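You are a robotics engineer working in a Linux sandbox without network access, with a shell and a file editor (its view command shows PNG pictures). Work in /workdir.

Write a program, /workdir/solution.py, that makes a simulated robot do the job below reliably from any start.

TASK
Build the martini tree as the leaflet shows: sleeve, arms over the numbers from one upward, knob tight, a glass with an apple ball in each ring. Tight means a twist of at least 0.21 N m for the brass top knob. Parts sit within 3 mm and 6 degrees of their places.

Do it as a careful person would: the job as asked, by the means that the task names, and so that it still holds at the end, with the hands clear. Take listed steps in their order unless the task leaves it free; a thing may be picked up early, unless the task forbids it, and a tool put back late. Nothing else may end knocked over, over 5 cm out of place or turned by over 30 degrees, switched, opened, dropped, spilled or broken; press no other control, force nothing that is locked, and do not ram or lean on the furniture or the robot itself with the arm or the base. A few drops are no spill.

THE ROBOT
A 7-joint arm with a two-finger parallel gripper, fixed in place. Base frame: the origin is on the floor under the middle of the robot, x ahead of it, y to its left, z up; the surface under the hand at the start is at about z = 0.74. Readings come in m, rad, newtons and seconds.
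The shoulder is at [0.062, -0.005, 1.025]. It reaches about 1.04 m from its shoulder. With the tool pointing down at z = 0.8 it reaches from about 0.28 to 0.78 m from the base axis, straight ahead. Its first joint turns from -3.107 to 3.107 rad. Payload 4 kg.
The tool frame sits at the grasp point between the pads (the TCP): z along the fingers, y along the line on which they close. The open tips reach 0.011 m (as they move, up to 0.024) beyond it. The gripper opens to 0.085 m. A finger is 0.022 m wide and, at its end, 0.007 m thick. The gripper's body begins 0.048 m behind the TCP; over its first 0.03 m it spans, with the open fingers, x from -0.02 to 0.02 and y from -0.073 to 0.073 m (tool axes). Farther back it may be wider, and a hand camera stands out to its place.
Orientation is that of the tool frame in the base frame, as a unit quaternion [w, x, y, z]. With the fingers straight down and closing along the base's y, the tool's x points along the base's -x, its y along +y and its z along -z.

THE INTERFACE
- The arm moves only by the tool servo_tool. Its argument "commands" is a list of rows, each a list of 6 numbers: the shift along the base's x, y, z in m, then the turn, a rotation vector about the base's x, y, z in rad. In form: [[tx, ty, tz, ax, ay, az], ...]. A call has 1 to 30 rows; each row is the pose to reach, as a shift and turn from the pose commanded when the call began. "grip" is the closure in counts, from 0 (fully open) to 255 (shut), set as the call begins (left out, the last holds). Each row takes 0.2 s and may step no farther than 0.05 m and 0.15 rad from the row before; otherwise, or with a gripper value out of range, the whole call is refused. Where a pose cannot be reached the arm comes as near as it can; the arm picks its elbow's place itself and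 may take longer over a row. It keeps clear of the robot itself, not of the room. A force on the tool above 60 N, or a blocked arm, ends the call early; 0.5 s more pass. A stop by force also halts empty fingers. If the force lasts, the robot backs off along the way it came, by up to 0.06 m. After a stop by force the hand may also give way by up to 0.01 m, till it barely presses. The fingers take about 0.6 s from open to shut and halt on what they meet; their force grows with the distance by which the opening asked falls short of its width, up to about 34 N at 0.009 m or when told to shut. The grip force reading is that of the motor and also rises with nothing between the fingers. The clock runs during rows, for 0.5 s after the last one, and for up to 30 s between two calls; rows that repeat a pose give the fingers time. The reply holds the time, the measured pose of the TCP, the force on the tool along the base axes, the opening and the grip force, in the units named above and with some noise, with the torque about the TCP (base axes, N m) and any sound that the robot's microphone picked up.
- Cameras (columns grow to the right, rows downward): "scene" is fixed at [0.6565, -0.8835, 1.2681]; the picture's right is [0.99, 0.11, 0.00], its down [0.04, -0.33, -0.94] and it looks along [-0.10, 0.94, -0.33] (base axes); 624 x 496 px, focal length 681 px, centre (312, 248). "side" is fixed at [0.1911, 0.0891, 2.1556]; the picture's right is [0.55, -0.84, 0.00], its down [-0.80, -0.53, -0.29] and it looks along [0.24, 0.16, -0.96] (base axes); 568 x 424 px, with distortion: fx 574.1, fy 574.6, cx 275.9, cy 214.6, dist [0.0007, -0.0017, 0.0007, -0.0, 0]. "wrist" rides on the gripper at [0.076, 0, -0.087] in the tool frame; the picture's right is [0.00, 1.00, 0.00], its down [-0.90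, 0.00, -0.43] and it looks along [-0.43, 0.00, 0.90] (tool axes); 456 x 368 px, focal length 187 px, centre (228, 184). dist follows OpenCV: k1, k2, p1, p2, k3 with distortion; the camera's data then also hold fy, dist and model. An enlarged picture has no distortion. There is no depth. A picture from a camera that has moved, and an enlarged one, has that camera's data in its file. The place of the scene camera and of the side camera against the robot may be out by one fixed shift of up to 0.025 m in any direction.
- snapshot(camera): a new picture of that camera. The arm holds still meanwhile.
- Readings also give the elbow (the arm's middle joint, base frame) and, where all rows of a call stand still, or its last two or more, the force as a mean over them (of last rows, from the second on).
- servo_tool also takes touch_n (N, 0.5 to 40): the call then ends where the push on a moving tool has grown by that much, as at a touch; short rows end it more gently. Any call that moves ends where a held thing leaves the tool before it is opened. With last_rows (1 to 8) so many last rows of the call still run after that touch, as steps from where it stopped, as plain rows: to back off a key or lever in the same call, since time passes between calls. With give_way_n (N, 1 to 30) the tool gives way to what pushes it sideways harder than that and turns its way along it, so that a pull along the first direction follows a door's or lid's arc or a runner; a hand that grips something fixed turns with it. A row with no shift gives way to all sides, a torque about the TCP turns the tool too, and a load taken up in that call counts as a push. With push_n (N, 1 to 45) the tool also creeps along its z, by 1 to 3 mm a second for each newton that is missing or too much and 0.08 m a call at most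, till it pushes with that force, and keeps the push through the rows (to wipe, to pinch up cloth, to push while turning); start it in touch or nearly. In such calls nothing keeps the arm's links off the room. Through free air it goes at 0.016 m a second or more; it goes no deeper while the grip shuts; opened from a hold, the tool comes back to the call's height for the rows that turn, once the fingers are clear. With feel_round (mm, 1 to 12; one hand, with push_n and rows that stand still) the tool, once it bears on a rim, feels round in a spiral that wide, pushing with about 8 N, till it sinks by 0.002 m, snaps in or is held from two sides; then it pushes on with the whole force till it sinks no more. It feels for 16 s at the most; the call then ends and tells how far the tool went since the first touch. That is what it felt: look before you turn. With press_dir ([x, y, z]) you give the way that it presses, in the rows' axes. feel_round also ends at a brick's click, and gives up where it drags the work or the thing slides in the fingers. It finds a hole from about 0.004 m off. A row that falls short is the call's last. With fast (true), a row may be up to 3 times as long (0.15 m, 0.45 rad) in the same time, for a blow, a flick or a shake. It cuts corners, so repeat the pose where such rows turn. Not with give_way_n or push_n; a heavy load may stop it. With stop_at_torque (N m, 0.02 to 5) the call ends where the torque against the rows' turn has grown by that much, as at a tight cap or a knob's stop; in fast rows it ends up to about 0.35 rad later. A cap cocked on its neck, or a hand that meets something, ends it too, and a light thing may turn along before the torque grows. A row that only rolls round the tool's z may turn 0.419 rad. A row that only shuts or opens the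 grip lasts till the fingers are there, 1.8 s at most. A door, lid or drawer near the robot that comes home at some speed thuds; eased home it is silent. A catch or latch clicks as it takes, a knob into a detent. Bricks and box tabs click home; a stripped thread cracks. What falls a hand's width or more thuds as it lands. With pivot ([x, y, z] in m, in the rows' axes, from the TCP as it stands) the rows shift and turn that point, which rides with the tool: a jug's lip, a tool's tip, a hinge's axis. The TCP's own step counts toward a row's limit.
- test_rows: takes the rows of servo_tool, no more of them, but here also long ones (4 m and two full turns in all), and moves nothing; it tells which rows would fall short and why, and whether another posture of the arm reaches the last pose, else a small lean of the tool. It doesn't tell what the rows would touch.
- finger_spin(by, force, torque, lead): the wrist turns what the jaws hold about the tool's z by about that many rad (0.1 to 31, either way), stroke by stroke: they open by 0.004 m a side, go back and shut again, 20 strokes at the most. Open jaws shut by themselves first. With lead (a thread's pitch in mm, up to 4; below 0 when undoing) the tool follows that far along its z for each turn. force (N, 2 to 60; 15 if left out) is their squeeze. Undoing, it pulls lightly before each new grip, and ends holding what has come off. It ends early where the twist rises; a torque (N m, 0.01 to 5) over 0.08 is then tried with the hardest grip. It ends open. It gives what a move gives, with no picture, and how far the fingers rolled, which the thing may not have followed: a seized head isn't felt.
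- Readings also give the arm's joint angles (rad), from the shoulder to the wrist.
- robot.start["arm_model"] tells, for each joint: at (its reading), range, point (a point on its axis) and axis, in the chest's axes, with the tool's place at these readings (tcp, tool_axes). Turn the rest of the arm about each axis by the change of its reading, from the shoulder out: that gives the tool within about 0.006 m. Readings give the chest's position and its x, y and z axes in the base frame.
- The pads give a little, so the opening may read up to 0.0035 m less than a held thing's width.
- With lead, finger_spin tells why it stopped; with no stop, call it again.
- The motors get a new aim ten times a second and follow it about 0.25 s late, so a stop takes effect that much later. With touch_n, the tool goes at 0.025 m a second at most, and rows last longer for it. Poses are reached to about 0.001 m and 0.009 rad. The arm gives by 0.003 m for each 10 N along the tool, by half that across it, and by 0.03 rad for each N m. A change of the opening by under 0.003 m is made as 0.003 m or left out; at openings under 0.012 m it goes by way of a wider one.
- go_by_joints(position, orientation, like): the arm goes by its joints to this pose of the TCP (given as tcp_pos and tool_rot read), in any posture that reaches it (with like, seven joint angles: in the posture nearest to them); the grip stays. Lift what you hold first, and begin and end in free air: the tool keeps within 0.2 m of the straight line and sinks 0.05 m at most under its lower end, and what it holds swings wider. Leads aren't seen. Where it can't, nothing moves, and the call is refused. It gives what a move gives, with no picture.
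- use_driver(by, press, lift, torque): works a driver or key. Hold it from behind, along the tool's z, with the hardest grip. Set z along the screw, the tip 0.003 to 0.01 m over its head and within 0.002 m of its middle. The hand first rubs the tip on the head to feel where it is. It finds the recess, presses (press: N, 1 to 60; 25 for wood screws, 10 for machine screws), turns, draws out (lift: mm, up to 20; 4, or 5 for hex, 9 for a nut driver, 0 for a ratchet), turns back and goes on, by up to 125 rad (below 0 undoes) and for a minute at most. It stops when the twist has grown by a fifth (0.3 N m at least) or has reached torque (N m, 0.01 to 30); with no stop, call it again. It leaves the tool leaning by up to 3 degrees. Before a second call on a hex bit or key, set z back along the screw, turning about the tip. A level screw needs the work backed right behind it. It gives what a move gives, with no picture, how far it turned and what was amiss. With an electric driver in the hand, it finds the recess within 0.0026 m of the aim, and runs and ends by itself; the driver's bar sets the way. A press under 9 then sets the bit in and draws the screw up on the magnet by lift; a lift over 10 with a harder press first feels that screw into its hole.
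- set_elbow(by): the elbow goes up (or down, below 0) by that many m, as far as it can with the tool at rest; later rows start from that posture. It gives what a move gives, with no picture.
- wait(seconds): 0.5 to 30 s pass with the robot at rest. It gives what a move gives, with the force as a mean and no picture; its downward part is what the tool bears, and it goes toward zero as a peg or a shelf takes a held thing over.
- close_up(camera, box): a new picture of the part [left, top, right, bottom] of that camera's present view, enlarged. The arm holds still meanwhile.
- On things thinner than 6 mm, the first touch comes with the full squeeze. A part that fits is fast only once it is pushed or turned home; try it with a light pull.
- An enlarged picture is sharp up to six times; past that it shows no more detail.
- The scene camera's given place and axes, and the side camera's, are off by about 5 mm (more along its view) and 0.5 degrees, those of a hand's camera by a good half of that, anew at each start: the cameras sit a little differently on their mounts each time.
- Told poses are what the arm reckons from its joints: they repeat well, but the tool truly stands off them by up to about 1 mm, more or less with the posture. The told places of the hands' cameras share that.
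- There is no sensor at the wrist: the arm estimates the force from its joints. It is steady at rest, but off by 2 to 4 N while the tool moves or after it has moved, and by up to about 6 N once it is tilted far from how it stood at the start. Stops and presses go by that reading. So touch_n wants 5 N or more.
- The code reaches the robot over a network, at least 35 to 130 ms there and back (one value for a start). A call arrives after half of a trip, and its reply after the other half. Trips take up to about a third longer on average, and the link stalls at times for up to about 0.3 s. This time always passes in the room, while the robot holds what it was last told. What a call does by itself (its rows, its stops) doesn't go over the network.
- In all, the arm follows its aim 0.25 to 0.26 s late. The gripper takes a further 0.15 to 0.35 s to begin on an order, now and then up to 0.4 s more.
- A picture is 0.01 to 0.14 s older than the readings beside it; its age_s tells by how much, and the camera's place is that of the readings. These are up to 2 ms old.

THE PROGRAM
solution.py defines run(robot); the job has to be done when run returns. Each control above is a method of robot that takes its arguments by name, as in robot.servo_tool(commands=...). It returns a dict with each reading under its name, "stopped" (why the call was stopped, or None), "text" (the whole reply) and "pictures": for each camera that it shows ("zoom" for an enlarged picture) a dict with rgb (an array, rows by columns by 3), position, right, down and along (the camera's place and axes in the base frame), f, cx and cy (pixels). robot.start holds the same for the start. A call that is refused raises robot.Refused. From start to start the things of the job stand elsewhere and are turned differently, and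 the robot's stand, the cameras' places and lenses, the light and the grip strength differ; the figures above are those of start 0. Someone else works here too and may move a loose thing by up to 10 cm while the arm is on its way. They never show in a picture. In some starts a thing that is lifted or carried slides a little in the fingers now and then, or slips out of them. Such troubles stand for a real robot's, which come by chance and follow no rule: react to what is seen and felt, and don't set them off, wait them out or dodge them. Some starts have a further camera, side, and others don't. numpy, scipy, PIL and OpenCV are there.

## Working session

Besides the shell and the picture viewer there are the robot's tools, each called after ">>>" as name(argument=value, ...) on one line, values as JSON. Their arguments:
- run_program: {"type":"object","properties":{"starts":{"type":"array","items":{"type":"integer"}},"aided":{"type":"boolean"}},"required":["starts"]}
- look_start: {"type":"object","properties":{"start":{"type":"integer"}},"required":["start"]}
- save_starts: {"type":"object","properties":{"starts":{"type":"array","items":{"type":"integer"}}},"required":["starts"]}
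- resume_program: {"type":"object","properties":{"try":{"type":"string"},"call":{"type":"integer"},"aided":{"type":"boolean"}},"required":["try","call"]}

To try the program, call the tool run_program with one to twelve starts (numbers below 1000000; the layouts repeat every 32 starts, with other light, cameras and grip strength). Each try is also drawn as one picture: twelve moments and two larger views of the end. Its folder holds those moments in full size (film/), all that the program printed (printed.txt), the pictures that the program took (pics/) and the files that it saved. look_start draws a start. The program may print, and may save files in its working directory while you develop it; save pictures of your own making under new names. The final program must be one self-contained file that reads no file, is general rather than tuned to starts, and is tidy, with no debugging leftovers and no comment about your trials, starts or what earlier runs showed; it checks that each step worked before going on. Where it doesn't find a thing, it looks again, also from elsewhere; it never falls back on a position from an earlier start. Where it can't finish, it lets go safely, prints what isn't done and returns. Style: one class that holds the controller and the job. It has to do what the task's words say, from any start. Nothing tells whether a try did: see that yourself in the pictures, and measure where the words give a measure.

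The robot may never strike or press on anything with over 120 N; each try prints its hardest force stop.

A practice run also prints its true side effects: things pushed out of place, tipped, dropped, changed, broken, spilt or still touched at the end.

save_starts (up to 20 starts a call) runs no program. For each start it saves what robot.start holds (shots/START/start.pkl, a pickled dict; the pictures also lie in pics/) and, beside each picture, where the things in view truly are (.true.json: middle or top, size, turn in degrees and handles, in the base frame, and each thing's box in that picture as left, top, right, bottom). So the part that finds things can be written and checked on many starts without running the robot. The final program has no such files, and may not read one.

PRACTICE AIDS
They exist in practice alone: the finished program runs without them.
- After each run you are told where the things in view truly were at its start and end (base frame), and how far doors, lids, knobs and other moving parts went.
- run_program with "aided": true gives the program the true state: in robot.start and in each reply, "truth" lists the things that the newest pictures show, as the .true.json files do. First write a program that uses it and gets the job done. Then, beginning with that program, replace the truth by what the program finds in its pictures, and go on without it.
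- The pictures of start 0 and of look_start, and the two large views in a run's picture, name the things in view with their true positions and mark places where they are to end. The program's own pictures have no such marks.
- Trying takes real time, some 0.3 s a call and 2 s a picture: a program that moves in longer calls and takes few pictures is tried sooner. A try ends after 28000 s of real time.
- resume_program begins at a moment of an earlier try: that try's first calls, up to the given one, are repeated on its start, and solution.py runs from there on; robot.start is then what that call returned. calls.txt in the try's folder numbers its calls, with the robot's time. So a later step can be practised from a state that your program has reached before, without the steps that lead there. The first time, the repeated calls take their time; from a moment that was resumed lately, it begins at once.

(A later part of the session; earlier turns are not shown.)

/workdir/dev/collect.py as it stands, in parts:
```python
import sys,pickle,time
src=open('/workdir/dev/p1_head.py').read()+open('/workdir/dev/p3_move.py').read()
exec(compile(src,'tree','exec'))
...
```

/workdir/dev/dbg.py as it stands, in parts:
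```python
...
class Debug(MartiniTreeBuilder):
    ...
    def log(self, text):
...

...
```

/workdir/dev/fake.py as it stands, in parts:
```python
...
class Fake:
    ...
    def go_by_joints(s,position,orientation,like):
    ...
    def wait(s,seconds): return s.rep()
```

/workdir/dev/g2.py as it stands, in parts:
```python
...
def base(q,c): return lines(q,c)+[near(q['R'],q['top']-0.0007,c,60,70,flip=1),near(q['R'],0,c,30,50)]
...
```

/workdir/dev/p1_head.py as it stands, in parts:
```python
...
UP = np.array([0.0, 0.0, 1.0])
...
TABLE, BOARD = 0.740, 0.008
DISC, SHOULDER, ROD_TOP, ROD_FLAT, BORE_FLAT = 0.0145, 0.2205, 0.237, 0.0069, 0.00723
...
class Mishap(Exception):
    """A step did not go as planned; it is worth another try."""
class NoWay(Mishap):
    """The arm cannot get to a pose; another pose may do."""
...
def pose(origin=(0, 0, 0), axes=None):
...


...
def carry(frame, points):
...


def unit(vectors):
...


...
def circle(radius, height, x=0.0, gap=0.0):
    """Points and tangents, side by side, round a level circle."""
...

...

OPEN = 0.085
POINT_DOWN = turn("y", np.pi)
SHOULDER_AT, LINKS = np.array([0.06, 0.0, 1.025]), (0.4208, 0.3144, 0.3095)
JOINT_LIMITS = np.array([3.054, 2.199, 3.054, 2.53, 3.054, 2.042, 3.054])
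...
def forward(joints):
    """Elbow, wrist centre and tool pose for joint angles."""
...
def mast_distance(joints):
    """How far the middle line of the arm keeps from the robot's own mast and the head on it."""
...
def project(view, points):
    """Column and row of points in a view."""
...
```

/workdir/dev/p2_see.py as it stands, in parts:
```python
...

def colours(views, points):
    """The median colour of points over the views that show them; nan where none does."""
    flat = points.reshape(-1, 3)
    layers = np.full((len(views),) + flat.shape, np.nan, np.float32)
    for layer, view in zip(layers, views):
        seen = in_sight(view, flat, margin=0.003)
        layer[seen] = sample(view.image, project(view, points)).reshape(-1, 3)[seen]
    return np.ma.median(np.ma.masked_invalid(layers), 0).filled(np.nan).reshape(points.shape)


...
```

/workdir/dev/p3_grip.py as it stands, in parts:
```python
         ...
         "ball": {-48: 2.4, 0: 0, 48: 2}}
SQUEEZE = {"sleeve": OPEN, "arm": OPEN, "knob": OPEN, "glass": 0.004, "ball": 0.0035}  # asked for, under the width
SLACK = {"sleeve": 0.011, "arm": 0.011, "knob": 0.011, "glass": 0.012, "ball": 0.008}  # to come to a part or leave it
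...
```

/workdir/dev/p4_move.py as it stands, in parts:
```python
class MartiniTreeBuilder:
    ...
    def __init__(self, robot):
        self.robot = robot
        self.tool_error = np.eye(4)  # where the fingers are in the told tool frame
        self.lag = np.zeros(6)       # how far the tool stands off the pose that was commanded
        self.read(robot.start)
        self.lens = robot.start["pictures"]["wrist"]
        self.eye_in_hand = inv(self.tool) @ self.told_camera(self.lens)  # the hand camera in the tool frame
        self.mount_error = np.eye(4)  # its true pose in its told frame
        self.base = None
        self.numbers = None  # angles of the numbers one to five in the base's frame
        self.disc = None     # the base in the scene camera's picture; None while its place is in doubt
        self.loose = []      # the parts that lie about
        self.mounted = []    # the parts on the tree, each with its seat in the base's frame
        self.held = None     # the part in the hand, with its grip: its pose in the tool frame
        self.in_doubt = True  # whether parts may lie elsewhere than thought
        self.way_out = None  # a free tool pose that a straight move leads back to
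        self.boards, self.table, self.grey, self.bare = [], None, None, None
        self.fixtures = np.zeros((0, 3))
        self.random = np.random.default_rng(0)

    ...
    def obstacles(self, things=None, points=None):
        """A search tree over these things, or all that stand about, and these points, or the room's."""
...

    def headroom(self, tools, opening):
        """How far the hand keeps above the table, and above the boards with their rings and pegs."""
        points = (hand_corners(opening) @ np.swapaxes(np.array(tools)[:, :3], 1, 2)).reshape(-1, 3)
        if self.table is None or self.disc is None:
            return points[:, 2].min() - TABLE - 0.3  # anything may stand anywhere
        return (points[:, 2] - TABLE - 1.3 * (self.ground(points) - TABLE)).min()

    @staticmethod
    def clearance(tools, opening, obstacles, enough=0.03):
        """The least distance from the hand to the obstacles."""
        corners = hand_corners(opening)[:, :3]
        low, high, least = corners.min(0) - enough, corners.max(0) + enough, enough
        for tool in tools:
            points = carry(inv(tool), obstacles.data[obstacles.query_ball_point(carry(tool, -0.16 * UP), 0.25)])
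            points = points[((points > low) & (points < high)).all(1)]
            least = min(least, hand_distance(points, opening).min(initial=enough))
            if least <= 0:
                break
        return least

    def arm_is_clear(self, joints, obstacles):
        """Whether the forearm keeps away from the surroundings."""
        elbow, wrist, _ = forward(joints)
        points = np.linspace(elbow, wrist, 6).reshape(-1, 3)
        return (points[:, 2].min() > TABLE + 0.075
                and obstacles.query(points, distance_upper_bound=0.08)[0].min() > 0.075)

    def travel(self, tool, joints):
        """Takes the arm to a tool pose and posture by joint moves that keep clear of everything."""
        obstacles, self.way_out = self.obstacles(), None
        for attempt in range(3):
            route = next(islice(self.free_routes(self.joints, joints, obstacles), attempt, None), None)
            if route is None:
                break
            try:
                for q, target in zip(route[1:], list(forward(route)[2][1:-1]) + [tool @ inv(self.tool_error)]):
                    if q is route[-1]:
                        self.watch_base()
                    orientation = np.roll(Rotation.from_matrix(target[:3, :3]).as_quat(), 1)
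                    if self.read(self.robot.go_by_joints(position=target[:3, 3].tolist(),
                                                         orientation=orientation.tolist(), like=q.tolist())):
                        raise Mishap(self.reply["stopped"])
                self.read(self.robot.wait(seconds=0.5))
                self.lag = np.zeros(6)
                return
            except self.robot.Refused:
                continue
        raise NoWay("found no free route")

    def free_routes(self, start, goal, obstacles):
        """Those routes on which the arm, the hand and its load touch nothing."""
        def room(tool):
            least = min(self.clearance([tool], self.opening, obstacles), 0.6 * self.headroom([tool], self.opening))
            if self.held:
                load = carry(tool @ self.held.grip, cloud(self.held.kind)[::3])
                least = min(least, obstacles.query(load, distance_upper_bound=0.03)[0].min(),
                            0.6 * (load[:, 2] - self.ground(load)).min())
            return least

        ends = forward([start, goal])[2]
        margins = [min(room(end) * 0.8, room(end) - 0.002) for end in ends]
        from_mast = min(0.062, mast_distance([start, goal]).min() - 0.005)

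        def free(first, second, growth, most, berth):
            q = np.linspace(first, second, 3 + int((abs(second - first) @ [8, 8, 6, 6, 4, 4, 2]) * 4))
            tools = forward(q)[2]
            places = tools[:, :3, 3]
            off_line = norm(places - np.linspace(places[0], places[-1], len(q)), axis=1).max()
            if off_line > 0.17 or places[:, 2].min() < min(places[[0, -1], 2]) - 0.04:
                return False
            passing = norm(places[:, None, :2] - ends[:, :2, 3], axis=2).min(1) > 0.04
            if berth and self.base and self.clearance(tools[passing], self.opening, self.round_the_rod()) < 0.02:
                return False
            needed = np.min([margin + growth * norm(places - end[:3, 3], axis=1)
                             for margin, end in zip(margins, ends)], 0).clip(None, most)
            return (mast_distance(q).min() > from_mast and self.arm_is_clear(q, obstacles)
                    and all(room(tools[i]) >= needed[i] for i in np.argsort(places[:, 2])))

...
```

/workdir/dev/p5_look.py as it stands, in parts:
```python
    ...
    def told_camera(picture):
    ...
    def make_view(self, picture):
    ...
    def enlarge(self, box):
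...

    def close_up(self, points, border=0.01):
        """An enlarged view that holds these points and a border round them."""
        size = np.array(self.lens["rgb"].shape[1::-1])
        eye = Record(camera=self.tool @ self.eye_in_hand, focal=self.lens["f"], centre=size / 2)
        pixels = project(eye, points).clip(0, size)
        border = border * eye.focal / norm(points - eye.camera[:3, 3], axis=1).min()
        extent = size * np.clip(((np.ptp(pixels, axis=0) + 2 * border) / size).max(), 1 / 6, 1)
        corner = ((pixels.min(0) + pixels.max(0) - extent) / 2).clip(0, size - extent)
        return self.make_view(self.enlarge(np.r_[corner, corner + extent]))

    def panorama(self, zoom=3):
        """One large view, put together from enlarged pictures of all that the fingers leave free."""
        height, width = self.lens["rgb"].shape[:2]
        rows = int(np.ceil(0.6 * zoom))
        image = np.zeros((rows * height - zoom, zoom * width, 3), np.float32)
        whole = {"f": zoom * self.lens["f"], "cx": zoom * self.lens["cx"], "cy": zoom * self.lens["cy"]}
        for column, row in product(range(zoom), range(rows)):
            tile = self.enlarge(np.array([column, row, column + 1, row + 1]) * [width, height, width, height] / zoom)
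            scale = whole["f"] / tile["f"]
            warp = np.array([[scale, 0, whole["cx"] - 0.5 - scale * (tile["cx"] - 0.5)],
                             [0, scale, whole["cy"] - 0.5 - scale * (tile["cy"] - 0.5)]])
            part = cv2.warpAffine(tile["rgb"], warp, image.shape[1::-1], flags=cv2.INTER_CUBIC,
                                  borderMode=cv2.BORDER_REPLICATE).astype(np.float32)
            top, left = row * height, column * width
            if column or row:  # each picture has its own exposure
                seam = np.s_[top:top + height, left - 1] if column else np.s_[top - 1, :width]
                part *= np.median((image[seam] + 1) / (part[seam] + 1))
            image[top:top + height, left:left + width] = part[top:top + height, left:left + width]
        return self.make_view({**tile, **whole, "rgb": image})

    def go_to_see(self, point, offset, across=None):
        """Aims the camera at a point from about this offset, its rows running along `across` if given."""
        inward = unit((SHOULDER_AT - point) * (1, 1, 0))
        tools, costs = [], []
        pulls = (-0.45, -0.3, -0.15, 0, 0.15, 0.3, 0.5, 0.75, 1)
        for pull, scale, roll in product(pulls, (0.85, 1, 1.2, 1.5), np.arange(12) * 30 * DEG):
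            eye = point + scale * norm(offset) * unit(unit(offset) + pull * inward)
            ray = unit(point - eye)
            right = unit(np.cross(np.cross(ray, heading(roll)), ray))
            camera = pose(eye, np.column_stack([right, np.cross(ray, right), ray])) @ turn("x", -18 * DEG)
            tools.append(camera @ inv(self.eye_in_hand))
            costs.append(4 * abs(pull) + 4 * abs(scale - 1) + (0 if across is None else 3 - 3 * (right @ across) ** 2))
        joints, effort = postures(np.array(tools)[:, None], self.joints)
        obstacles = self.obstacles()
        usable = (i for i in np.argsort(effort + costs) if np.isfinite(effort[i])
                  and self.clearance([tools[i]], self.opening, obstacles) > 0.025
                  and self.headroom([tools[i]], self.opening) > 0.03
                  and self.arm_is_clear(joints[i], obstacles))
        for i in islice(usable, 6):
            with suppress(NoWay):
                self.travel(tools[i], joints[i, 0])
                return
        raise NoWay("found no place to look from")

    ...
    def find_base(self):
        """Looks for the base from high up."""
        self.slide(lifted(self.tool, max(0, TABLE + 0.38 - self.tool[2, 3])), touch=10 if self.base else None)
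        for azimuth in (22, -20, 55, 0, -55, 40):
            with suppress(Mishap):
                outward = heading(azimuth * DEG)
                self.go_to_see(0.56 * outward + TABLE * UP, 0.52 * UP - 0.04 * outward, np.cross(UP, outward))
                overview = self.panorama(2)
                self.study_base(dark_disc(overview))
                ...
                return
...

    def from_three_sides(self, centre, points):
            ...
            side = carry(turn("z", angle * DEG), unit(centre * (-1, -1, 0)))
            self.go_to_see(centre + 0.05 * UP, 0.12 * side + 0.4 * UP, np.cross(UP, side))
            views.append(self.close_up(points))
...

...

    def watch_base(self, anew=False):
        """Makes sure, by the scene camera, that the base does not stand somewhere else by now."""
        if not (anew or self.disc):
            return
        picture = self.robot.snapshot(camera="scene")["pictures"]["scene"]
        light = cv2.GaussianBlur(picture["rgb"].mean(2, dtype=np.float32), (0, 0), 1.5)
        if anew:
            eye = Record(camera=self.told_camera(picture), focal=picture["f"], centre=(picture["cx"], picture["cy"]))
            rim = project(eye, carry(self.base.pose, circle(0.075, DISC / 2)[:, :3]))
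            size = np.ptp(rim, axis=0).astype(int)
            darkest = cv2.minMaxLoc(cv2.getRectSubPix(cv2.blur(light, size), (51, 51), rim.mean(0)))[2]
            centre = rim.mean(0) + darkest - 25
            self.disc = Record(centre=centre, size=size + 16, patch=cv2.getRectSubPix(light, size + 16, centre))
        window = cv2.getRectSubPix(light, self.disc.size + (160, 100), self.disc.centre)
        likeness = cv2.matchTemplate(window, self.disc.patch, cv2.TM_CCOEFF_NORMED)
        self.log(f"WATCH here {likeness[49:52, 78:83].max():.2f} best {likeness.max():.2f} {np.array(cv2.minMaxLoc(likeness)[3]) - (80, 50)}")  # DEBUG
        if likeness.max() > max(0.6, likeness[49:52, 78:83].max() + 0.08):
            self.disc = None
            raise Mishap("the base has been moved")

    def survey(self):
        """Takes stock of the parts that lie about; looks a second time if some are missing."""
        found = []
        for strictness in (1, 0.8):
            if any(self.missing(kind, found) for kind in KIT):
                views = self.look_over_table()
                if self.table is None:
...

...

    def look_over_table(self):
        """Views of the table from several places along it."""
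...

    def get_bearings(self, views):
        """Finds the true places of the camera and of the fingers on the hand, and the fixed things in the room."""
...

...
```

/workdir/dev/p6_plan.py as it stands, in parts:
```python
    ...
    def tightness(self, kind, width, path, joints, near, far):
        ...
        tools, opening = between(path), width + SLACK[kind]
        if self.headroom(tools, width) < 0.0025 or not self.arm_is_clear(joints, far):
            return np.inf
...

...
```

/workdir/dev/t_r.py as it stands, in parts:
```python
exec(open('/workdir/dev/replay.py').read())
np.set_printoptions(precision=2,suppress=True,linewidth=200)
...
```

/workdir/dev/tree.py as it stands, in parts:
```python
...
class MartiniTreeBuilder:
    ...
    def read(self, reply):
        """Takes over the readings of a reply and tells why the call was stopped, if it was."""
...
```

>>> resume_program(try="021_start12", call=389)

```text
start 12: the program ran to its end; ended at 1004 s after 142 calls; force stops 0; side effects: none; picture: runs/028_start12/film.png
truly, at the start (base frame, m): martini tree base middle [0.427, 0.448, 0.858], turned -134.0 degrees; long brass sleeve middle [0.428, 0.558, 0.754], turned -125.0 degrees; brass tree arm middle [0.172, 0.376, 0.76], turned -56.0 degrees; tasting glass middle [0.633, 0.302, 0.79], turned -46.0 degrees; apple ball middle [0.453, 0.163, 0.759], turned 76.0 degrees; brass tree arm middle [0.131, 0.552, 0.762], turned 137.0 degrees; tasting glass middle [0.572, 0.244, 0.79], turned -46.0 degrees; apple ball middle [0.572, 0.077, 0.759], turned 35.0 degrees; brass tree arm middle [0.207, 0.578, 0.762], turned 135.0 degrees; tasting glass middle [0.51, 0.185, 0.79], turned -46.0 degrees; apple ball middle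 [0.508, 0.055, 0.759], turned -43.0 degrees; brass tree arm middle [0.211, 0.71, 0.762], turned 154.0 degrees; tasting glass middle [0.75, 0.15, 0.763], turned 44.0 degrees; apple ball middle [0.471, 0.127, 0.759], turned 58.0 degrees; brass tree arm middle [0.409, 0.7, 0.754], turned 53.0 degrees; tasting glass middle [0.625, 0.139, 0.79], turned -142.0 degrees
truly, at the end (base frame, m): martini tree base middle [0.429, 0.447, 0.858], turned -136.0 degrees; long brass sleeve middle [0.429, 0.447, 0.789], turned -10.0 degrees; brass tree arm middle [0.386, 0.426, 0.866], turned -154.0 degrees; tasting glass middle [0.633, 0.302, 0.79], turned -46.0 degrees; apple ball middle [0.453, 0.163, 0.759], turned 76.0 degrees; brass tree arm middle [0.436, 0.4, 0.894], turned -82.0 degrees; tasting glass middle [0.572, 0.244, 0.79], turned -46.0 degrees; apple ball middle [0.572, 0.077, 0.759], turned 35.0 degrees; brass tree arm middle [0.396, 0.481, 0.838], turned 134.0 degrees; tasting glass middle [0.51, 0.185, 0.79], turned -46.0 degrees; apple ball middle [0.508, 0.055, 0.759], turned -43.0 degrees; brass tree arm middle [0.451, 0.488, 0.95], turned 62.0 degrees; tasting glass middle [0.75, 0.15, 0.763], turned 44.0 degrees; apple ball middle [0.471, 0.127, 0.759], turned 58.0 degrees; brass tree arm middle [0.476, 0.438, 0.922], turned -10.0 degrees; tasting glass middle [0.625, 0.139, 0.79], turned -142.0 degrees
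real 555 cpu 1 calls 388
```

```bash
cd /workdir; cut -c1-200 runs/028_start12/log.txt
```

```text
 383  553.2   finger_spin  {'by': 6, 'lead': 1.25, 'torque': 0.2} -> p[ 426.8  447.4 1005.1] F[ 1.  -1.4 -1. ] T[18. 11.  0.] w44.8/0
 383  553.2      TEXT fingers rolled: 6.004 | strokes: 3
 384  575.6   finger_spin  {'by': 6, 'lead': 1.25, 'torque': 0.15} -> p[ 426.1  447.5 1004.5] F[ 1.4 -0.6 -0.1] T[ 12.  16. -13.] w44.8/0
 384  575.6      TEXT fingers rolled: 6.004 | strokes: 4
 385  607.6   finger_spin  {'by': 6, 'lead': 1.25, 'torque': 0.1} -> p[ 426.7  447.8 1003.5] F[-1.7 -1.4 -1.1] T[ 31. -17.  -6.] w44.8/0
 385  607.6      TEXT fingers rolled: 6.004 | strokes: 4
 386  640.0   finger_spin  {'by': 6, 'lead': 1.25, 'torque': 0.06} -> p[ 426.3  447.7 1002.3] F[ 1.  -0.6 -1. ] T[ 17.  38. -15.] w44.8/0
 386  640.0      TEXT fingers rolled: 6.004 | strokes: 4
 387  674.2   finger_spin  {'by': 6, 'lead': 1.25, 'torque': 0.03} -> p[ 426.8  447.5 1001.9] F[-0.4 -0.3 -0.5] T[11. -3. -2.] w44.8/0 STOP the twist at the wrist rose to the torque asked for
 387  674.2      TEXT fingers rolled: 2.461 | strokes: 6 | stopped: the twist at the wrist rose to the torque asked for
 388  709.2   finger_spin  {'by': 31, 'lead': 1.25, 'torque': 0.3} -> p[425.9 447.4 999.1] F[ 0.5 -0.6 -0.2] T[ 18.  16. -23.] w44.8/0 STOP the twist at the wrist rose to the torque asked for
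 388  709.2      TEXT fingers rolled: 11.816 | strokes: 7 | stopped: the twist at the wrist rose to the torque asked for
 388  782.6 AIR 0.05 [True, True, True, True]
 388  789.3 AIR 0.1 [True, True, True, True]
 388  802.1 AIR 0.15 [False, True, False, True]
 388  813.0 AIR 0.2 [False, False, True, True]
 388  828.3 SHUT, turned, +.5, +2, +5, open, +1: -0.29 0.14 0.07 -0.02 -0.05 -0.16 -0.16
 388  843.9 SHUT, turned, +.5, +2, +5, open, +1: -0.21 0.00 -0.03 -0.07 -0.15 -0.30 -0.31
 388  860.0 SHUT, turned, +.5, +2, +5, open, +1: -0.11 0.07 0.03 -0.04 -0.07 -0.18 -0.19
 388  876.4 SHUT, turned, +.5, +2, +5, open, +1: -0.15 0.13 0.06 -0.03 -0.06 -0.18 -0.17
 388  893.2 SHUT, turned, +.5, +2, +5, open, +1: -0.13 0.03 -0.01 -0.05 -0.11 -0.21 -0.20
 388  912.6 KNOB 0.2 [True, True, True, True]
 388  931.0 KNOB 0.25 [True, True, True, True]
 388  957.2 KNOB 0.3 [True, False, False, False]
 388  979.5 KNOB 0.35 [False, True, True, True]
 388 1003.7 KNOB 0.4 [False, False, True, True]
```

```bash
cd /workdir
f(){ sed -n "/CHECKPOINT ck$2 /,/MISHAP/p" runs/021_start$1/log.txt | grep -v -e WATCH -e TEXT | cut -c1-175; echo; }; f 1 260 | tail -6;  f 1 541 | tail -6; f 1 680; f 1 759 | tail -9; f 12 535; f 12 627
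```

```text
 272  383.2 SEE 50 arm 0.85  d[0.2 0.  0.3] r[ 0.  -0.7  0.4] at[667.2 132.8 742. ] tilt 7.4
 273  383.2   servo_tool [ -2.5  -1.9 -24.5  -0.2 -12.1   0.6] {'touch_n': 8} -> p[667.4 139.4 778.5] F[1.3 0.1 0.3] T[-7. 18.  0.] w38.9/0
 274  385.3   servo_tool [0. 0. 0. 0. 0. 0.] {'grip': 255} -> p[667.3 139.2 778.8] F[0.7 0.1 0.6] T[-10.  12.   2.] w28.1/21
 275  386.7   servo_tool [ 7.2  5.4 79.4 -2.   1.  -1.2] {} -> p[674.6 145.3 858.2] F[ 0.8 -0.5 -2.1] T[-32.  -2.   0.] w0.0/17 STOP stopped in row 8: the held thing left the 
 275  388.7 MISHAP stopped in row 8: the held thing left the tool; the commanded pose is now the measured one

 551  970.4 SEE 96 glass 0.75  d[ 0.2 -0.4 -0. ] r[-0.2 -0.1 -0.1] at[ 392.2 -347.4  748.3] tilt 0.4
 552  970.4   servo_tool [ -0.3   0.  -24.9  -5.1  -1.4  -0.5] {'touch_n': 8} -> p[ 392.5 -349.5  845.7] F[-0.8  1.1  1.3] T[-29. -16.   5.] w68.8/0
 553  972.5   servo_tool [0. 0. 0. 0. 0. 0.] {'grip': 99} -> p[ 392.5 -349.5  845.9] F[-0.6  1.1  1.8] T[-31. -18.   6.] w55.2/5
 554  978.1   servo_tool [ 0.2 -0.2 80.3 -2.4 -3.6  1.2] {} -> p[ 392.9 -349.6  923.4] F[ 0.1  1.3 -1.1] T[-39.  -9. -12.] w52.0/0 STOP stopped in row 7: the held thing left t
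 554  979.9 MISHAP stopped in row 7: the held thing left the tool; the commanded pose is now the measured one

 680 1152.4 CHECKPOINT ck680 STEP glass 1 held glass real 963 cpu 131
 681 1152.4   go_by_joints  {} -> p[ 385.1 -346.5  987.7] F[ 0.1  0.8 -1.5] T[-21.  20. -10.] w55.2/6
 682 1154.0   go_by_joints  {} -> p[ 488.1 -247.6 1045.1] F[ 0.1 -0.1  0.5] T[-13. -13.  -9.] w52.4/0 STOP the held thing left the tool; the commanded pose is now the measured
 682 1156.0 MISHAP the held thing left the tool; the commanded pose is now the measured one

 764 1250.5 SEE 127 ball 0.69  d[-0.2 -0.7  0.5] r[-0. -0. -0.] at[ 476.3 -509.4  750.3] tilt 0.8
 766 1250.5 SEE 128 glass 0.73  d[-0.4 -1.2 -0.1] r[-0.2  0.3  0.5] at[ 485.  -431.3  747.6] tilt 0.3
 767 1250.5   servo_tool [ -0.6  -0.9 -55.1  -4.4   2.8   1.1] {'touch_n': 8} -> p[ 486.6 -431.1  869.6] F[ 0.9 -0.3  1.1] T[-7. 14.  6.] w68.4/0
 769 1254.1 SEE 129 glass 0.74  d[ 0.3 -0.3  0.4] r[-0.  -0.1 -0.1] at[ 485.3 -431.6  748. ] tilt 0.2
 770 1254.1   servo_tool [  0.2  -0.  -24.6  -1.2  -1.8   0.3] {'touch_n': 8} -> p[ 486.7 -431.2  844.9] F[0.8 1.4 1.5] T[-38.  10.  12.] w68.4/0
 771 1256.2   servo_tool [0. 0. 0. 0. 0. 0.] {'grip': 99} -> p[ 486.7 -431.1  844.9] F[1.3 0.7 1.3] T[-28.  14.   8.] w54.4/2
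 772 1261.8   servo_tool [-0.1 -0.4 79.9  3.5 -0.4 -0.7] {} -> p[ 486.4 -431.   897.3] F[-0.5  1.3  0.2] T[-25.   2.  -4.] w52.4/0 STOP stopped in row 5: the held thing left t
 772 1263.2 MISHAP stopped in row 5: the held thing left the tool; the commanded pose is now the measured one

 535  909.9 CHECKPOINT ck535 STEP glass 4  real 834 cpu 90
 535  909.9 PICK glass at [753.7 143.3 763.5] cost 5.7 lean 96 to park
 537  909.9   go_by_joints  {} -> p[778.6 121.4 859.4] F[ 0.8 -0.3 -0.8] T[  1.  30. -18.] w68.4/0
 539  916.3   servo_tool [0. 0. 0. 0. 0. 0.] {'grip': 51} -> p[778.7 121.3 859.8] F[-0.3 -0.4 -0.3] T[ 15.  14. -20.] w68.4/0
 542  917.9 SEE 122 glass 0.72  d[-0.5  0.8 -1.5] r[ 0.   0.1 -0.2] at[717.3 178.4 756.1] tilt 83.2
 543  917.9   servo_tool [ -0.7   0.8 -56.9   2.4   0.3  -4.1] {'touch_n': 8} -> p[778.1 121.8 802.7] F[ 0.6 -1.3 -0.6] T[ 24.  17. -13.] w68.4/0
 545  921.4 SEE 123 glass 0.74  d[-0.1  0.1  0.9] r[ 0.2  0.2 -0.1] at[717.2 178.5 757.3] tilt 83.5
 546  921.4   servo_tool [ -0.1   0.1 -24.2   4.7   4.1  -2.4] {'touch_n': 8} -> p[777.5 122.1 777.9] F[ 0.  -0.3  0.5] T[ 10.   5. -21.] w68.4/0
 547  923.4   servo_tool [0. 0. 0. 0. 0. 0.] {'grip': 99} -> p[777.3 122.2 779. ] F[ 0.  -1.7  0.2] T[ 34.   9. -18.] w54.4/3
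 548  929.0   servo_tool [-0.4 -0.1 79.4 -0.4 -1.8 -1.8] {} -> p[777.7 122.9 858.1] F[-0.1 -1.5 -1.1] T[ 28.  24. -25.] w53.6/2
 548  931.2 MISHAP the glass has slipped out of the fingers

 627 1020.2 CHECKPOINT ck627 STEP glass 4  real 927 cpu 108
 627 1020.2 PICK glass at [789.2  98.4 763.6] cost 5.8 lean -132 to park
 629 1020.2   go_by_joints  {} -> p[799.6  75.7 855.1] F[ 0.3 -1.8  0.4] T[ 17.  30. -20.] w68.4/0
 631 1036.1   servo_tool [0. 0. 0. 0. 0. 0.] {'grip': 51} -> p[799.6  75.4 854.7] F[ 0.1 -2.1  0.2] T[ 16.  25. -16.] w68.4/0
 634 1036.9 SEE 135 glass 0.62  d[1.6 1.2 0.1] r[ 0.5  0.3 -0.8] at[769.1 144.3 758. ] tilt 83.5
 635 1036.9   servo_tool [  1.1   0.9 -55.   11.4   4.  -12.8] {'touch_n': 8} -> p[800.7  76.5 800.1] F[ 1.2 -1.1  0.5] T[ 29.  31. -33.] w68.4/0
 637 1040.3 SEE 136 glass 0.58  d[-0.5  0.3  0.2] r[0.1 0.  0.6] at[768.1 144.3 758.3] tilt 83.6
 638 1040.3   servo_tool [ -0.2   0.4 -25.   -0.8   1.4  10.1] {'touch_n': 8} -> p[800.4  76.4 775.1] F[ 1.5 -1.6  0.4] T[ 28.  34. -18.] w68.4/0
 639 1042.3   servo_tool [0. 0. 0. 0. 0. 0.] {'grip': 99} -> p[800.4  76.4 775.2] F[ 1.6 -1.7  0.9] T[ 28.  33. -19.] w55.6/5
 640 1047.9   servo_tool [-0.4 -0.4 80.2  3.6 -1.1 -0.7] {} -> p[799.7  76.5 855.1] F[ 0.6 -0.3 -0.8] T[  3.  10. -34.] w55.6/6
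 641 1050.1 SEE 137 glass(held) 0.37 NOT THERE d[0. 0. 0.] r[0. 0. 0.] at[767.4 144.4 838.2] tilt 83.6
 641 1050.1 SEE 138 glass(held) 0.37 NOT THERE d[0. 0. 0.] r[0. 0. 0.] at[767.4 144.4 838.2] tilt 83.6
 641 1050.1 SEE 139 glass(held) 0.25 NOT THERE d[0. 0. 0.] r[0. 0. 0.] at[768.2 142.8 827.9] tilt 76.6
 641 1050.1 SEE 140 glass(held) 0.25 NOT THERE d[0. 0. 0.] r[0. 0. 0.] at[767.1 144.9 848.6] tilt 90.6
 641 1050.1 SEE 141 glass(held) 0.11 NOT THERE d[0. 0. 0.] r[0. 0. 0.] at[769.6 140.1 818. ] tilt 69.6
 641 1050.1 SEE 142 glass(held) 0.25 NOT THERE d[0. 0. 0.] r[0. 0. 0.] at[767.4 144.2 859. ] tilt 97.6
 641 1050.1 SEE 143 glass(held) 0.18 NOT THERE d[0. 0. 0.] r[0. 0. 0.] at[771.9 135.7 807.2] tilt 61.6
 641 1050.1 SEE 144 glass(held) 0.20 NOT THERE d[0. 0. 0.] r[0. 0. 0.] at[768.4 142.1 870.6] tilt 105.6
 641 1050.1 SEE 145 glass(held) 0.18 NOT THERE d[0. 0. 0.] r[0. 0. 0.] at[774.8 130.  797.1] tilt 53.6
 641 1050.1 SEE 146 glass(held) 0.31 NOT THERE d[0. 0. 0.] r[0. 0. 0.] at[770.1 138.5 881.9] tilt 113.6
 641 1050.1 SEE 147 glass(held) 0.06 NOT THERE d[0. 0. 0.] r[0. 0. 0.] at[767.4 144.4 833.2] tilt 83.6
 641 1050.1 SEE 148 glass(held) -0.01 NOT THERE d[0. 0. 0.] r[0. 0. 0.] at[768.2 142.8 822.9] tilt 76.6
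 641 1050.1 SEE 149 glass(held) 0.04 NOT THERE d[0. 0. 0.] r[0. 0. 0.] at[767.1 144.9 843.6] tilt 90.6
 641 1050.1 SEE 150 glass(held) -0.06 NOT THERE d[0. 0. 0.] r[0. 0. 0.] at[769.6 140.1 813. ] tilt 69.6
 641 1050.1 SEE 151 glass(held) 0.03 NOT THERE d[0. 0. 0.] r[0. 0. 0.] at[767.4 144.2 854. ] tilt 97.6
 641 1050.1 SEE 152 glass(held) 0.02 NOT THERE d[0. 0. 0.] r[0. 0. 0.] at[771.9 135.7 802.2] tilt 61.6
 641 1050.1 SEE 153 glass(held) -0.01 NOT THERE d[0. 0. 0.] r[0. 0. 0.] at[768.4 142.1 865.6] tilt 105.6
 641 1050.1 SEE 154 glass(held) 0.08 NOT THERE d[0. 0. 0.] r[0. 0. 0.] at[774.8 130.  792.1] tilt 53.6
 641 1050.1 SEE 155 glass(held) 0.02 NOT THERE d[0. 0. 0.] r[0. 0. 0.] at[770.1 138.5 876.9] tilt 113.6
 641 1050.1 SEE 156 glass(held) -0.02 NOT THERE d[0. 0. 0.] r[0. 0. 0.] at[767.4 144.4 828.2] tilt 83.6
 641 1050.1 SEE 157 glass(held) -0.05 NOT THERE d[0. 0. 0.] r[0. 0. 0.] at[768.2 142.8 817.9] tilt 76.6
 641 1050.1 SEE 158 glass(held) 0.01 NOT THERE d[0. 0. 0.] r[0. 0. 0.] at[767.1 144.9 838.6] tilt 90.6
 641 1050.1 SEE 159 glass(held) -0.11 NOT THERE d[0. 0. 0.] r[0. 0. 0.] at[769.6 140.1 808. ] tilt 69.6
 641 1050.1 SEE 160 glass(held) -0.17 NOT THERE d[0. 0. 0.] r[0. 0. 0.] at[767.4 144.2 849. ] tilt 97.6
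 641 1050.1 SEE 161 glass(held) -0.10 NOT THERE d[0. 0. 0.] r[0. 0. 0.] at[771.9 135.7 797.2] tilt 61.6
 641 1050.1 SEE 162 glass(held) -0.14 NOT THERE d[0. 0. 0.] r[0. 0. 0.] at[768.4 142.1 860.6] tilt 105.6
 641 1050.1 SEE 163 glass(held) -0.04 NOT THERE d[0. 0. 0.] r[0. 0. 0.] at[774.8 130.  787.1] tilt 53.6
 641 1050.1 SEE 164 glass(held) -0.09 NOT THERE d[0. 0. 0.] r[0. 0. 0.] at[770.1 138.5 871.9] tilt 113.6
 641 1050.1 MISHAP cannot make out the glass in the hand
```

```bash
cd /workdir; for r in 1 12 25 3 6; do echo "start $r: $(tail -22 runs/021_start$r/log.txt | grep -e 'SEE [0-9]* glass' -e 'SEE [0-9]* ball' | tail -10 | sed -E 's/.*SEE [0-9]* (.).* (-?[01]\.[0-9]+) (NOT THERE)? ?d\[(.*)\] r.*tilt (.*)/\1\2\3<\5/' | tr '\n' ' ')"; done; for r in 1 12 25 3 6 21 2; do echo "start $r grips: $(grep -h -E "grip': (99|200)" runs/021_start$r/log.txt | awk '{printf "%s ", $NF}')"; done; cat runs/021*/log.txt | grep WATCH | awk '{h=int($5*10); c[h]++; if ($7>$5+0.08) d[h]=d[h]" "$7} END{for(k=-3;k<10;k++) if (c[k]) print k/10, c[k], d[k]}' | cut -c1-200; grep -h WATCH runs/01*/log.txt | awk '$7>$5+0.08' | head
```

```text
start 1: g0.67<3.2 g0.73<1.6 g0.80<0.2 g0.71<0.7 g0.83<0.2 b0.69<0.2 b0.71<0.2 b0.67<0.2 b0.75<0.2 b0.58<0.2 
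start 12: g0.68<0.6 g0.76<0.4 g0.72<1.0 g0.65<1.3 g0.69<0.5 b0.67<0.2 b0.64<0.2 b0.81<0.2 b0.79<0.2 b0.70<0.2 
start 25: g0.67<1.8 g0.68<1.8 g0.70<0.2 g0.73<0.3 g0.73<0.4 b0.61<0.0 b0.69<0.0 b0.73<0.0 b0.67<0.0 b0.72<0.0 
start 3: g0.74<0.9 g0.70<0.1 g0.71<1.1 g0.78<0.8 g0.75<0.5 b0.76<0.0 b0.75<0.0 b0.79<0.0 b0.75<0.0 b0.78<0.0 
start 6: g0.72<0.6 g0.76<0.4 g0.76<0.5 g0.78<0.4 g0.72<0.5 b0.66<0.1 b0.75<0.1 b0.82<0.1 b0.76<0.1 b0.78<0.1 
start 1 grips: w55.2/5 w54.4/5 w55.2/6 w54.4/2 w54.4/3 w55.6/19 w54.0/2 w55.6/19 w21.6/6 w21.6/6 w21.6/6 w21.6/6 w22.1/7 
start 12 grips: w54.4/4 w55.6/21 w55.6/6 w56.0/21 w54.4/3 w55.6/5 w55.6/21 w22.0/6 w22.0/6 w21.6/6 w21.6/7 w21.6/6 
start 25 grips: w55.9/19 w54.4/18 w55.5/19 w55.1/18 w54.8/19 w54.0/19 w21.5/16 w21.5/14 w21.5/15 w21.5/14 w21.5/14 w21.5/13 w21.5/15 w21.5/14 w21.5/14 w21.5/15 
start 3 grips: w55.6/18 w55.3/18 w55.6/18 w55.6/18 w55.6/18 w54.0/17 w21.6/7 w21.6/7 w21.6/6 w21.6/8 w21.6/7 w21.6/8 w21.6/8 w21.6/8 w21.6/7 w21.6/7 w21.6/7 
start 6 grips: w55.4/16 w55.8/16 w55.8/16 w55.4/16 w54.2/18 w55.8/17 w21.5/6 w21.5/8 w21.5/7 w21.5/7 w21.5/8 w21.5/7 w21.5/8 w21.5/8 w21.5/8 
start 21 grips: w55.7/20 w55.7/20 w54.8/21 w55.7/21 w54.8/16 w21.5/12 w21.5/14 
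start 2 grips: w55.5/19 w55.3/18 w55.5/19 w54.5/18 w55.3/18 w55.5/19 w54.8/18 w55.3/18 
-0.3 1  0.43
-0.2 1  0.49
-0.1 2  0.34 0.57
0 3  0.57 0.63 0.50
0.1 4  0.56 0.40 0.46 0.56
0.2 3  0.53 0.52 0.56
0.3 13  0.50 0.54 0.62 0.63 0.63 0.61 0.62 0.62 0.62 0.62 0.52 0.53
0.4 16  0.57 0.64 0.52 0.52 0.50
0.5 15 
0.6 25 
0.7 63 
0.8 178 
0.9 557 
```

```bash
cd /workdir; for r in 1 12 25 3 6 21 2 4; do echo "start $r: $(grep -h 'NOT THERE' runs/021_start$r/log.txt | grep -v held | sed -E 's/^ *([0-9]+) .*SEE [0-9]* (.)[a-z]* (-?[01]\.[0-9]+) NOT THERE.* ([0-9]+)\.[0-9 ]*\] tilt.*/\1:\2\3@\4/' | tr '\n' ' ')"; done | cut -c1-600; python - <<'EOF'
import glob,re,numpy as np
S={}
for f in glob.glob('/workdir/runs/021*/log.txt'):
    L=open(f).read().splitlines(); on=False
    for l in L:
        if 'PICK' in l: on=True
        elif 'WATCH' in l and on=='seen': on=False
        elif on and 'grip' in l: on='seen'
        elif on=='seen' and 'SEE' in l: w=l.split(); S.setdefault(w[4],[]).append(float(w[5]))
for k,v in S.items(): print(k,len(v),np.sort(v)[:6])
EOF
```

```text
start 1: 290:a0.12@937 364:a-0.04@742 378:a0.13@937 541:g0.20@758 570:g0.21@758 696:g0.17@786 787:g0.15@786 
start 12: 413:g0.13@758 564:g0.23@870 
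start 25: 371:g0.17@757 
start 3: 362:g0.14@757 
start 6: 164:a0.42@743 179:a0.15@853 422:g0.18@757 
start 21: 398:g0.18@758 621:b0.17@851 813:b-0.05@878 918:b-0.02@878 1023:b-0.13@878 1128:b-0.01@878 1296:b-0.13@878 1401:b-0.01@878 1569:b-0.15@878 1674:b-0.06@878 
start 2: 357:g0.17@760 461:g0.00@740 475:a0.49@850 475:g0.14@842 
start 4: 355:k0.35@755 369:k0.07@964 739:k0.32@755 
knob 4 [0.55 0.77 0.8  0.82]
arm 10 [0.77 0.78 0.83 0.83 0.83 0.84]
glass 18 [0.47 0.53 0.56 0.57 0.6  0.61]
ball 80 [0.47 0.5  0.5  0.52 0.56 0.58]
```

```bash
cd /workdir; cat dev/ed.py; cp -r dev /tmp/dev_before_fixes 2>/dev/null; cat > /tmp/e1.py <<'EOF'
exec(open('/workdir/dev/ed.py').read())
def between_(f, a, b, new):
    p='/workdir/dev/'+f; s=open(p).read(); i=s.index(a); j=s.index(b,i); open(p,'w').write(s[:i]+new+s[j:])
def rep(f, a, b):
    p='/workdir/dev/'+f; s=open(p).read(); assert s.count(a)==1,(f,a,s.count(a)); open(p,'w').write(s.replace(a,b))

# ---- moving
between_('p4_move.py','    def arm_is_clear','    def free_routes','''    @staticmethod
    def elbow_room(joints, obstacles):
        """How far the middle line of the forearm keeps from the surroundings, as far as that matters."""
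        elbow, wrist, _ = forward(joints)
        points = np.linspace(elbow, wrist, 6).reshape(-1, 3)
        return min(points[:, 2].min() - TABLE, obstacles.query(points, distance_upper_bound=0.1)[0].min())

    def hop(self, joints, tool, splits=3):
        """Goes by the joints to a posture and its tool pose, in shorter stages where the robot refuses."""
        orientation = np.roll(Rotation.from_matrix(tool[:3, :3]).as_quat(), 1)
        try:
            reply = self.robot.go_by_joints(position=tool[:3, 3].tolist(), orientation=orientation.tolist(),
                                            like=joints.tolist())
        except self.robot.Refused as refusal:
            if not splits:
                raise NoWay("the robot refused a route") from refusal
            halfway = (self.joints + joints) / 2
            self.hop(halfway, forward(halfway)[2], splits - 1)
            self.hop(joints, tool, splits - 1)
        else:
            if self.read(reply):
                raise Mishap(reply["stopped"])

    def travel(self, tool, joints):
        """Takes the arm to a tool pose and posture by joint moves that keep clear of everything."""
        self.way_out = None
        route = next(self.free_routes(self.joints, joints, self.obstacles()), None)
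        if route is None:
            raise NoWay("found no free route")
        for stop in route[1:-1]:
            self.hop(stop, forward(stop)[2])
        self.watch_base()
        self.hop(joints, tool @ inv(self.tool_error))
        self.read(self.robot.wait(seconds=0.5))
        self.lag = np.zeros(6)

''')
rep('p4_move.py','''        from_mast = min(0.062, mast_distance([start, goal]).min() - 0.005)
''','''        from_mast = min(0.062, mast_distance([start, goal]).min() - 0.005)
        from_things = min(FOREARM, self.elbow_room([start, goal], obstacles) - 0.005)
''')
rep('p4_move.py','from_mast and self.arm_is_clear(q, obstacles)','from_mast and self.elbow_room(q, obstacles) > from_things')
rep('p1_head.py','OPEN = 0.085\n','OPEN = 0.085\nFOREARM = 0.075  # the room that the forearm needs round its middle line\n')
rep('p6_plan.py','not self.arm_is_clear(joints, far)','self.elbow_room(joints, far) < FOREARM')
rep('p4_move.py','''        self.way_out = None  # a free''','''        self.tight = False   # whether the knob has been felt to be tight
        self.setbacks = 0    # how often things went wrong since the last part was mounted
        self.way_out = None  # a free''')

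# ---- looking
between_('p5_look.py','    def close_up','    def panorama','''    def pixel_shares(self, camera, points):
        """Where points lie in the picture of the hand camera at this pose, as shares of its width and height."""
        size = np.array(self.lens["rgb"].shape[1::-1])
        return project(Record(camera=camera, focal=self.lens["f"], centre=size / 2), points) / size

    def close_up(self, points, border=0.01):
        """An enlarged view that holds these points and a border round them."""
        camera, size = self.tool @ self.eye_in_hand, np.array(self.lens["rgb"].shape[1::-1])
        shares = self.pixel_shares(camera, points).clip(0, 1)
        border = border * self.lens["f"] / size / norm(points - camera[:3, 3], axis=1).min()
        extent = np.clip((np.ptp(shares, axis=0) + 2 * border).max(), 1 / 6, 1)
        corner = ((shares.min(0) + shares.max(0) - extent) / 2).clip(0, 1 - extent)
        return self.make_view(self.enlarge(np.r_[corner * size, (corner + extent) * size]))

''')
rep('p5_look.py','''    def go_to_see(self, point, offset, across=None):
        """Aims the camera at a point from about this offset, its rows running along `across` if given."""''','''    def go_to_see(self, point, offset, wanted):
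        """Aims the camera at a point from about this offset, so that most of the wanted points are in view."""''')
rep('p5_look.py','''            costs.append(4 * abs(pull) + 4 * abs(scale - 1) + (0 if across is None else 3 - 3 * (right @ across) ** 2))
''','''            shares = self.pixel_shares(camera, wanted)
            costs.append(4 * abs(pull) + 6 * abs(scale - 1) + 12 * ((shares < 0.03) | (shares > (0.97, 0.62))).any(1).mean())
''')
rep('p5_look.py','and self.arm_is_clear(joints[i], obstacles))','and self.elbow_room(joints[i], obstacles) > FOREARM)')
rep('p5_look.py','''                self.go_to_see(0.56 * outward + TABLE * UP, 0.52 * UP - 0.04 * outward, np.cross(UP, outward))
''','''                aim = 0.56 * outward + TABLE * UP
                self.go_to_see(aim, 0.52 * UP - 0.04 * outward, patch(aim, outward, 0.22, 0.42))
''')
rep('p5_look.py','0.12 * side + 0.4 * UP, np.cross(UP, side))','0.12 * side + 0.4 * UP, points[::len(points) // 50])')
between_('p5_look.py','    def watch_base','    def survey','''    def watch_base(self, anew=False):
        """Makes sure by the scene camera, unless the arm is in its way, that the base has not been moved."""
        if not (anew or self.disc):
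            return
        picture = self.robot.snapshot(camera="scene")["pictures"]["scene"]
        light = cv2.GaussianBlur(picture["rgb"].mean(2, dtype=np.float32), (0, 0), 1.5)
        eye = Record(camera=self.told_camera(picture), focal=picture["f"], centre=(picture["cx"], picture["cy"]))
        if anew:
            rim = project(eye, carry(self.base.pose, circle(0.075, DISC / 2)[:, :3]))
            size = np.ptp(rim, axis=0).astype(int)
            darkest = cv2.minMaxLoc(cv2.getRectSubPix(cv2.blur(light, size), (51, 51), rim.mean(0)))[2]
            centre = rim.mean(0) + darkest - 25
            self.disc = Record(centre=centre, size=size + 16, patch=cv2.getRectSubPix(light, size + 16, centre))
        window = cv2.getRectSubPix(light, self.disc.size + (160, 100), self.disc.centre)
        likeness = cv2.matchTemplate(window, self.disc.patch, cv2.TM_CCOEFF_NORMED)
        elbow, wrist, tool = forward(self.joints)
        arm = project(eye, np.vstack([np.linspace(elbow, wrist, 8), np.linspace(wrist, tool[:3, 3], 8)]))
        hidden = (abs(arm - self.disc.centre) < self.disc.size / 2 + 0.4 * self.disc.size[0]).all(1).any()
        self.log(f"WATCH here {likeness[49:52, 78:83].max():.2f} best {likeness.max():.2f} {np.array(cv2.minMaxLoc(likeness)[3]) - (80, 50)} {'hidden' * int(hidden)}")  # DEBUG
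        if not hidden and likeness.max() > max(0.68, likeness[49:52, 78:83].max() + 0.08):
            self.disc = None
            raise Mishap("the base has been moved")

''')
between_('p5_look.py','    def look_over_table','    def get_bearings','''    def look_over_table(self, breadth):
        """Views from several places of the table round the base and the boards; a breadth over one takes in more."""
        if len(self.boards) == 2:
            first, second = (board.pose[:3, 3] - BOARD * UP for board in self.boards)
            centre, outward = (first + second) / 2, unit(np.cross(first - second, UP))
        else:
            centre, outward = self.base.pose[:3, 3], unit(self.base.pose[:3, 3] * (1, 1, 0))
        outward *= np.sign(outward @ centre)
        along = np.cross(UP, outward)
        along *= np.sign(along @ (self.tool[:3, 3] - centre) + 1e-6)
        wanted, views = patch(centre, outward, 0.26 * breadth, 0.52 * breadth), []
        for aside, back in ((0.33, 0.2), (0, 0.2), (-0.33, 0.2), (-0.38, 0.03), (-0.15, 0.03), (0.15, 0.03), (0.38, 0.03)):
            with suppress(NoWay):
                aim = centre + self.random.normal((breadth * aside, 0.02), breadth - 0.985) @ (along, outward)
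                self.go_to_see(aim, 0.46 * UP - back * outward, wanted[abs((wanted - aim) @ along) < 0.35])
                views.append(self.panorama())
        if len(views) < 3:
            raise Mishap("saw too little of the table")
        return views

''')
rep('p5_look.py','''        for strictness in (1, 0.8):''','''        for breadth, strictness in ((1, 1), (1.1, 0.8)):''')
rep('p5_look.py','self.look_over_table()','self.look_over_table(breadth)')
rep('p5_look.py','breadth - 0.985)','0.015 * breadth ** 8)')
rep('p2_see.py','''def colours(views, points):''','''def patch(centre, outward, depth, width):
    """Points in a level oblong that reaches so far outward and so far sideways from its centre, both ways."""
    return centre + np.array(list(product(np.linspace(-depth, depth, 9), np.linspace(-width, width, 15)))) @ (outward, np.cross(UP, outward))


def colours(views, points):''')
rep('p3_grip.py','"glass": 0.004, "ball": 0.0035}','"glass": 0.0075, "ball": 0.004}')
EOF
python /tmp/e1.py; grep -n "patch" dev/p*.py | cut -c1-140
```

```text
def sub(f,a,b):
    s=open(f).read(); assert s.count(a)==1,(f,a,s.count(a)); open(f,'w').write(s.replace(a,b))
def cut(f,a,b,new):
    s=open(f).read(); assert s.count(a)==1,(f,a,s.count(a)); i=s.index(a); j=s.index(b,i+1) if b else len(s); open(f,'w').write(s[:i]+new+s[j:])
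dev/p2_see.py:143:    size = 0.042 if kind in ("glass", "sleeve") else 0.07  # within a patch all spots share one perspective
dev/p2_see.py:144:    _, patches = np.unique(np.c_[np.floor(spots[:, :2] / size), spots[:, 2]], axis=0, return_inverse=True)
dev/p2_see.py:150:        for patch in np.unique(patches[seen]):
dev/p2_see.py:151:            members = np.flatnonzero(seen & (patches == patch))
dev/p2_see.py:173:def patch(centre, outward, depth, width):
dev/p2_see.py:234:    def standard(patch):
dev/p2_see.py:235:        patch = cv2.GaussianBlur(np.nan_to_num(patch, nan=np.nanmedian(patch)), (0, 0), 1.5)
dev/p2_see.py:236:        return unit((patch - patch.mean()).ravel())
dev/p2_see.py:245:        patches = [standard(patch) for patch in np.split(colours(views, squares).mean(2), 5)]
dev/p2_see.py:246:        likeness = np.array(digits) @ np.array(patches).T
dev/p5_look.py:106:                self.go_to_see(aim, 0.52 * UP - 0.04 * outward, patch(aim, outward, 0.22, 0.42))
dev/p5_look.py:145:            self.disc = Record(centre=centre, size=size + 16, patch=cv2.getRectSubPix(light, size + 16, centre))
dev/p5_look.py:147:        likeness = cv2.matchTemplate(window, self.disc.patch, cv2.TM_CCOEFF_NORMED)
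dev/p5_look.py:180:        wanted, views = patch(centre, outward, 0.26 * breadth, 0.52 * breadth), []
```

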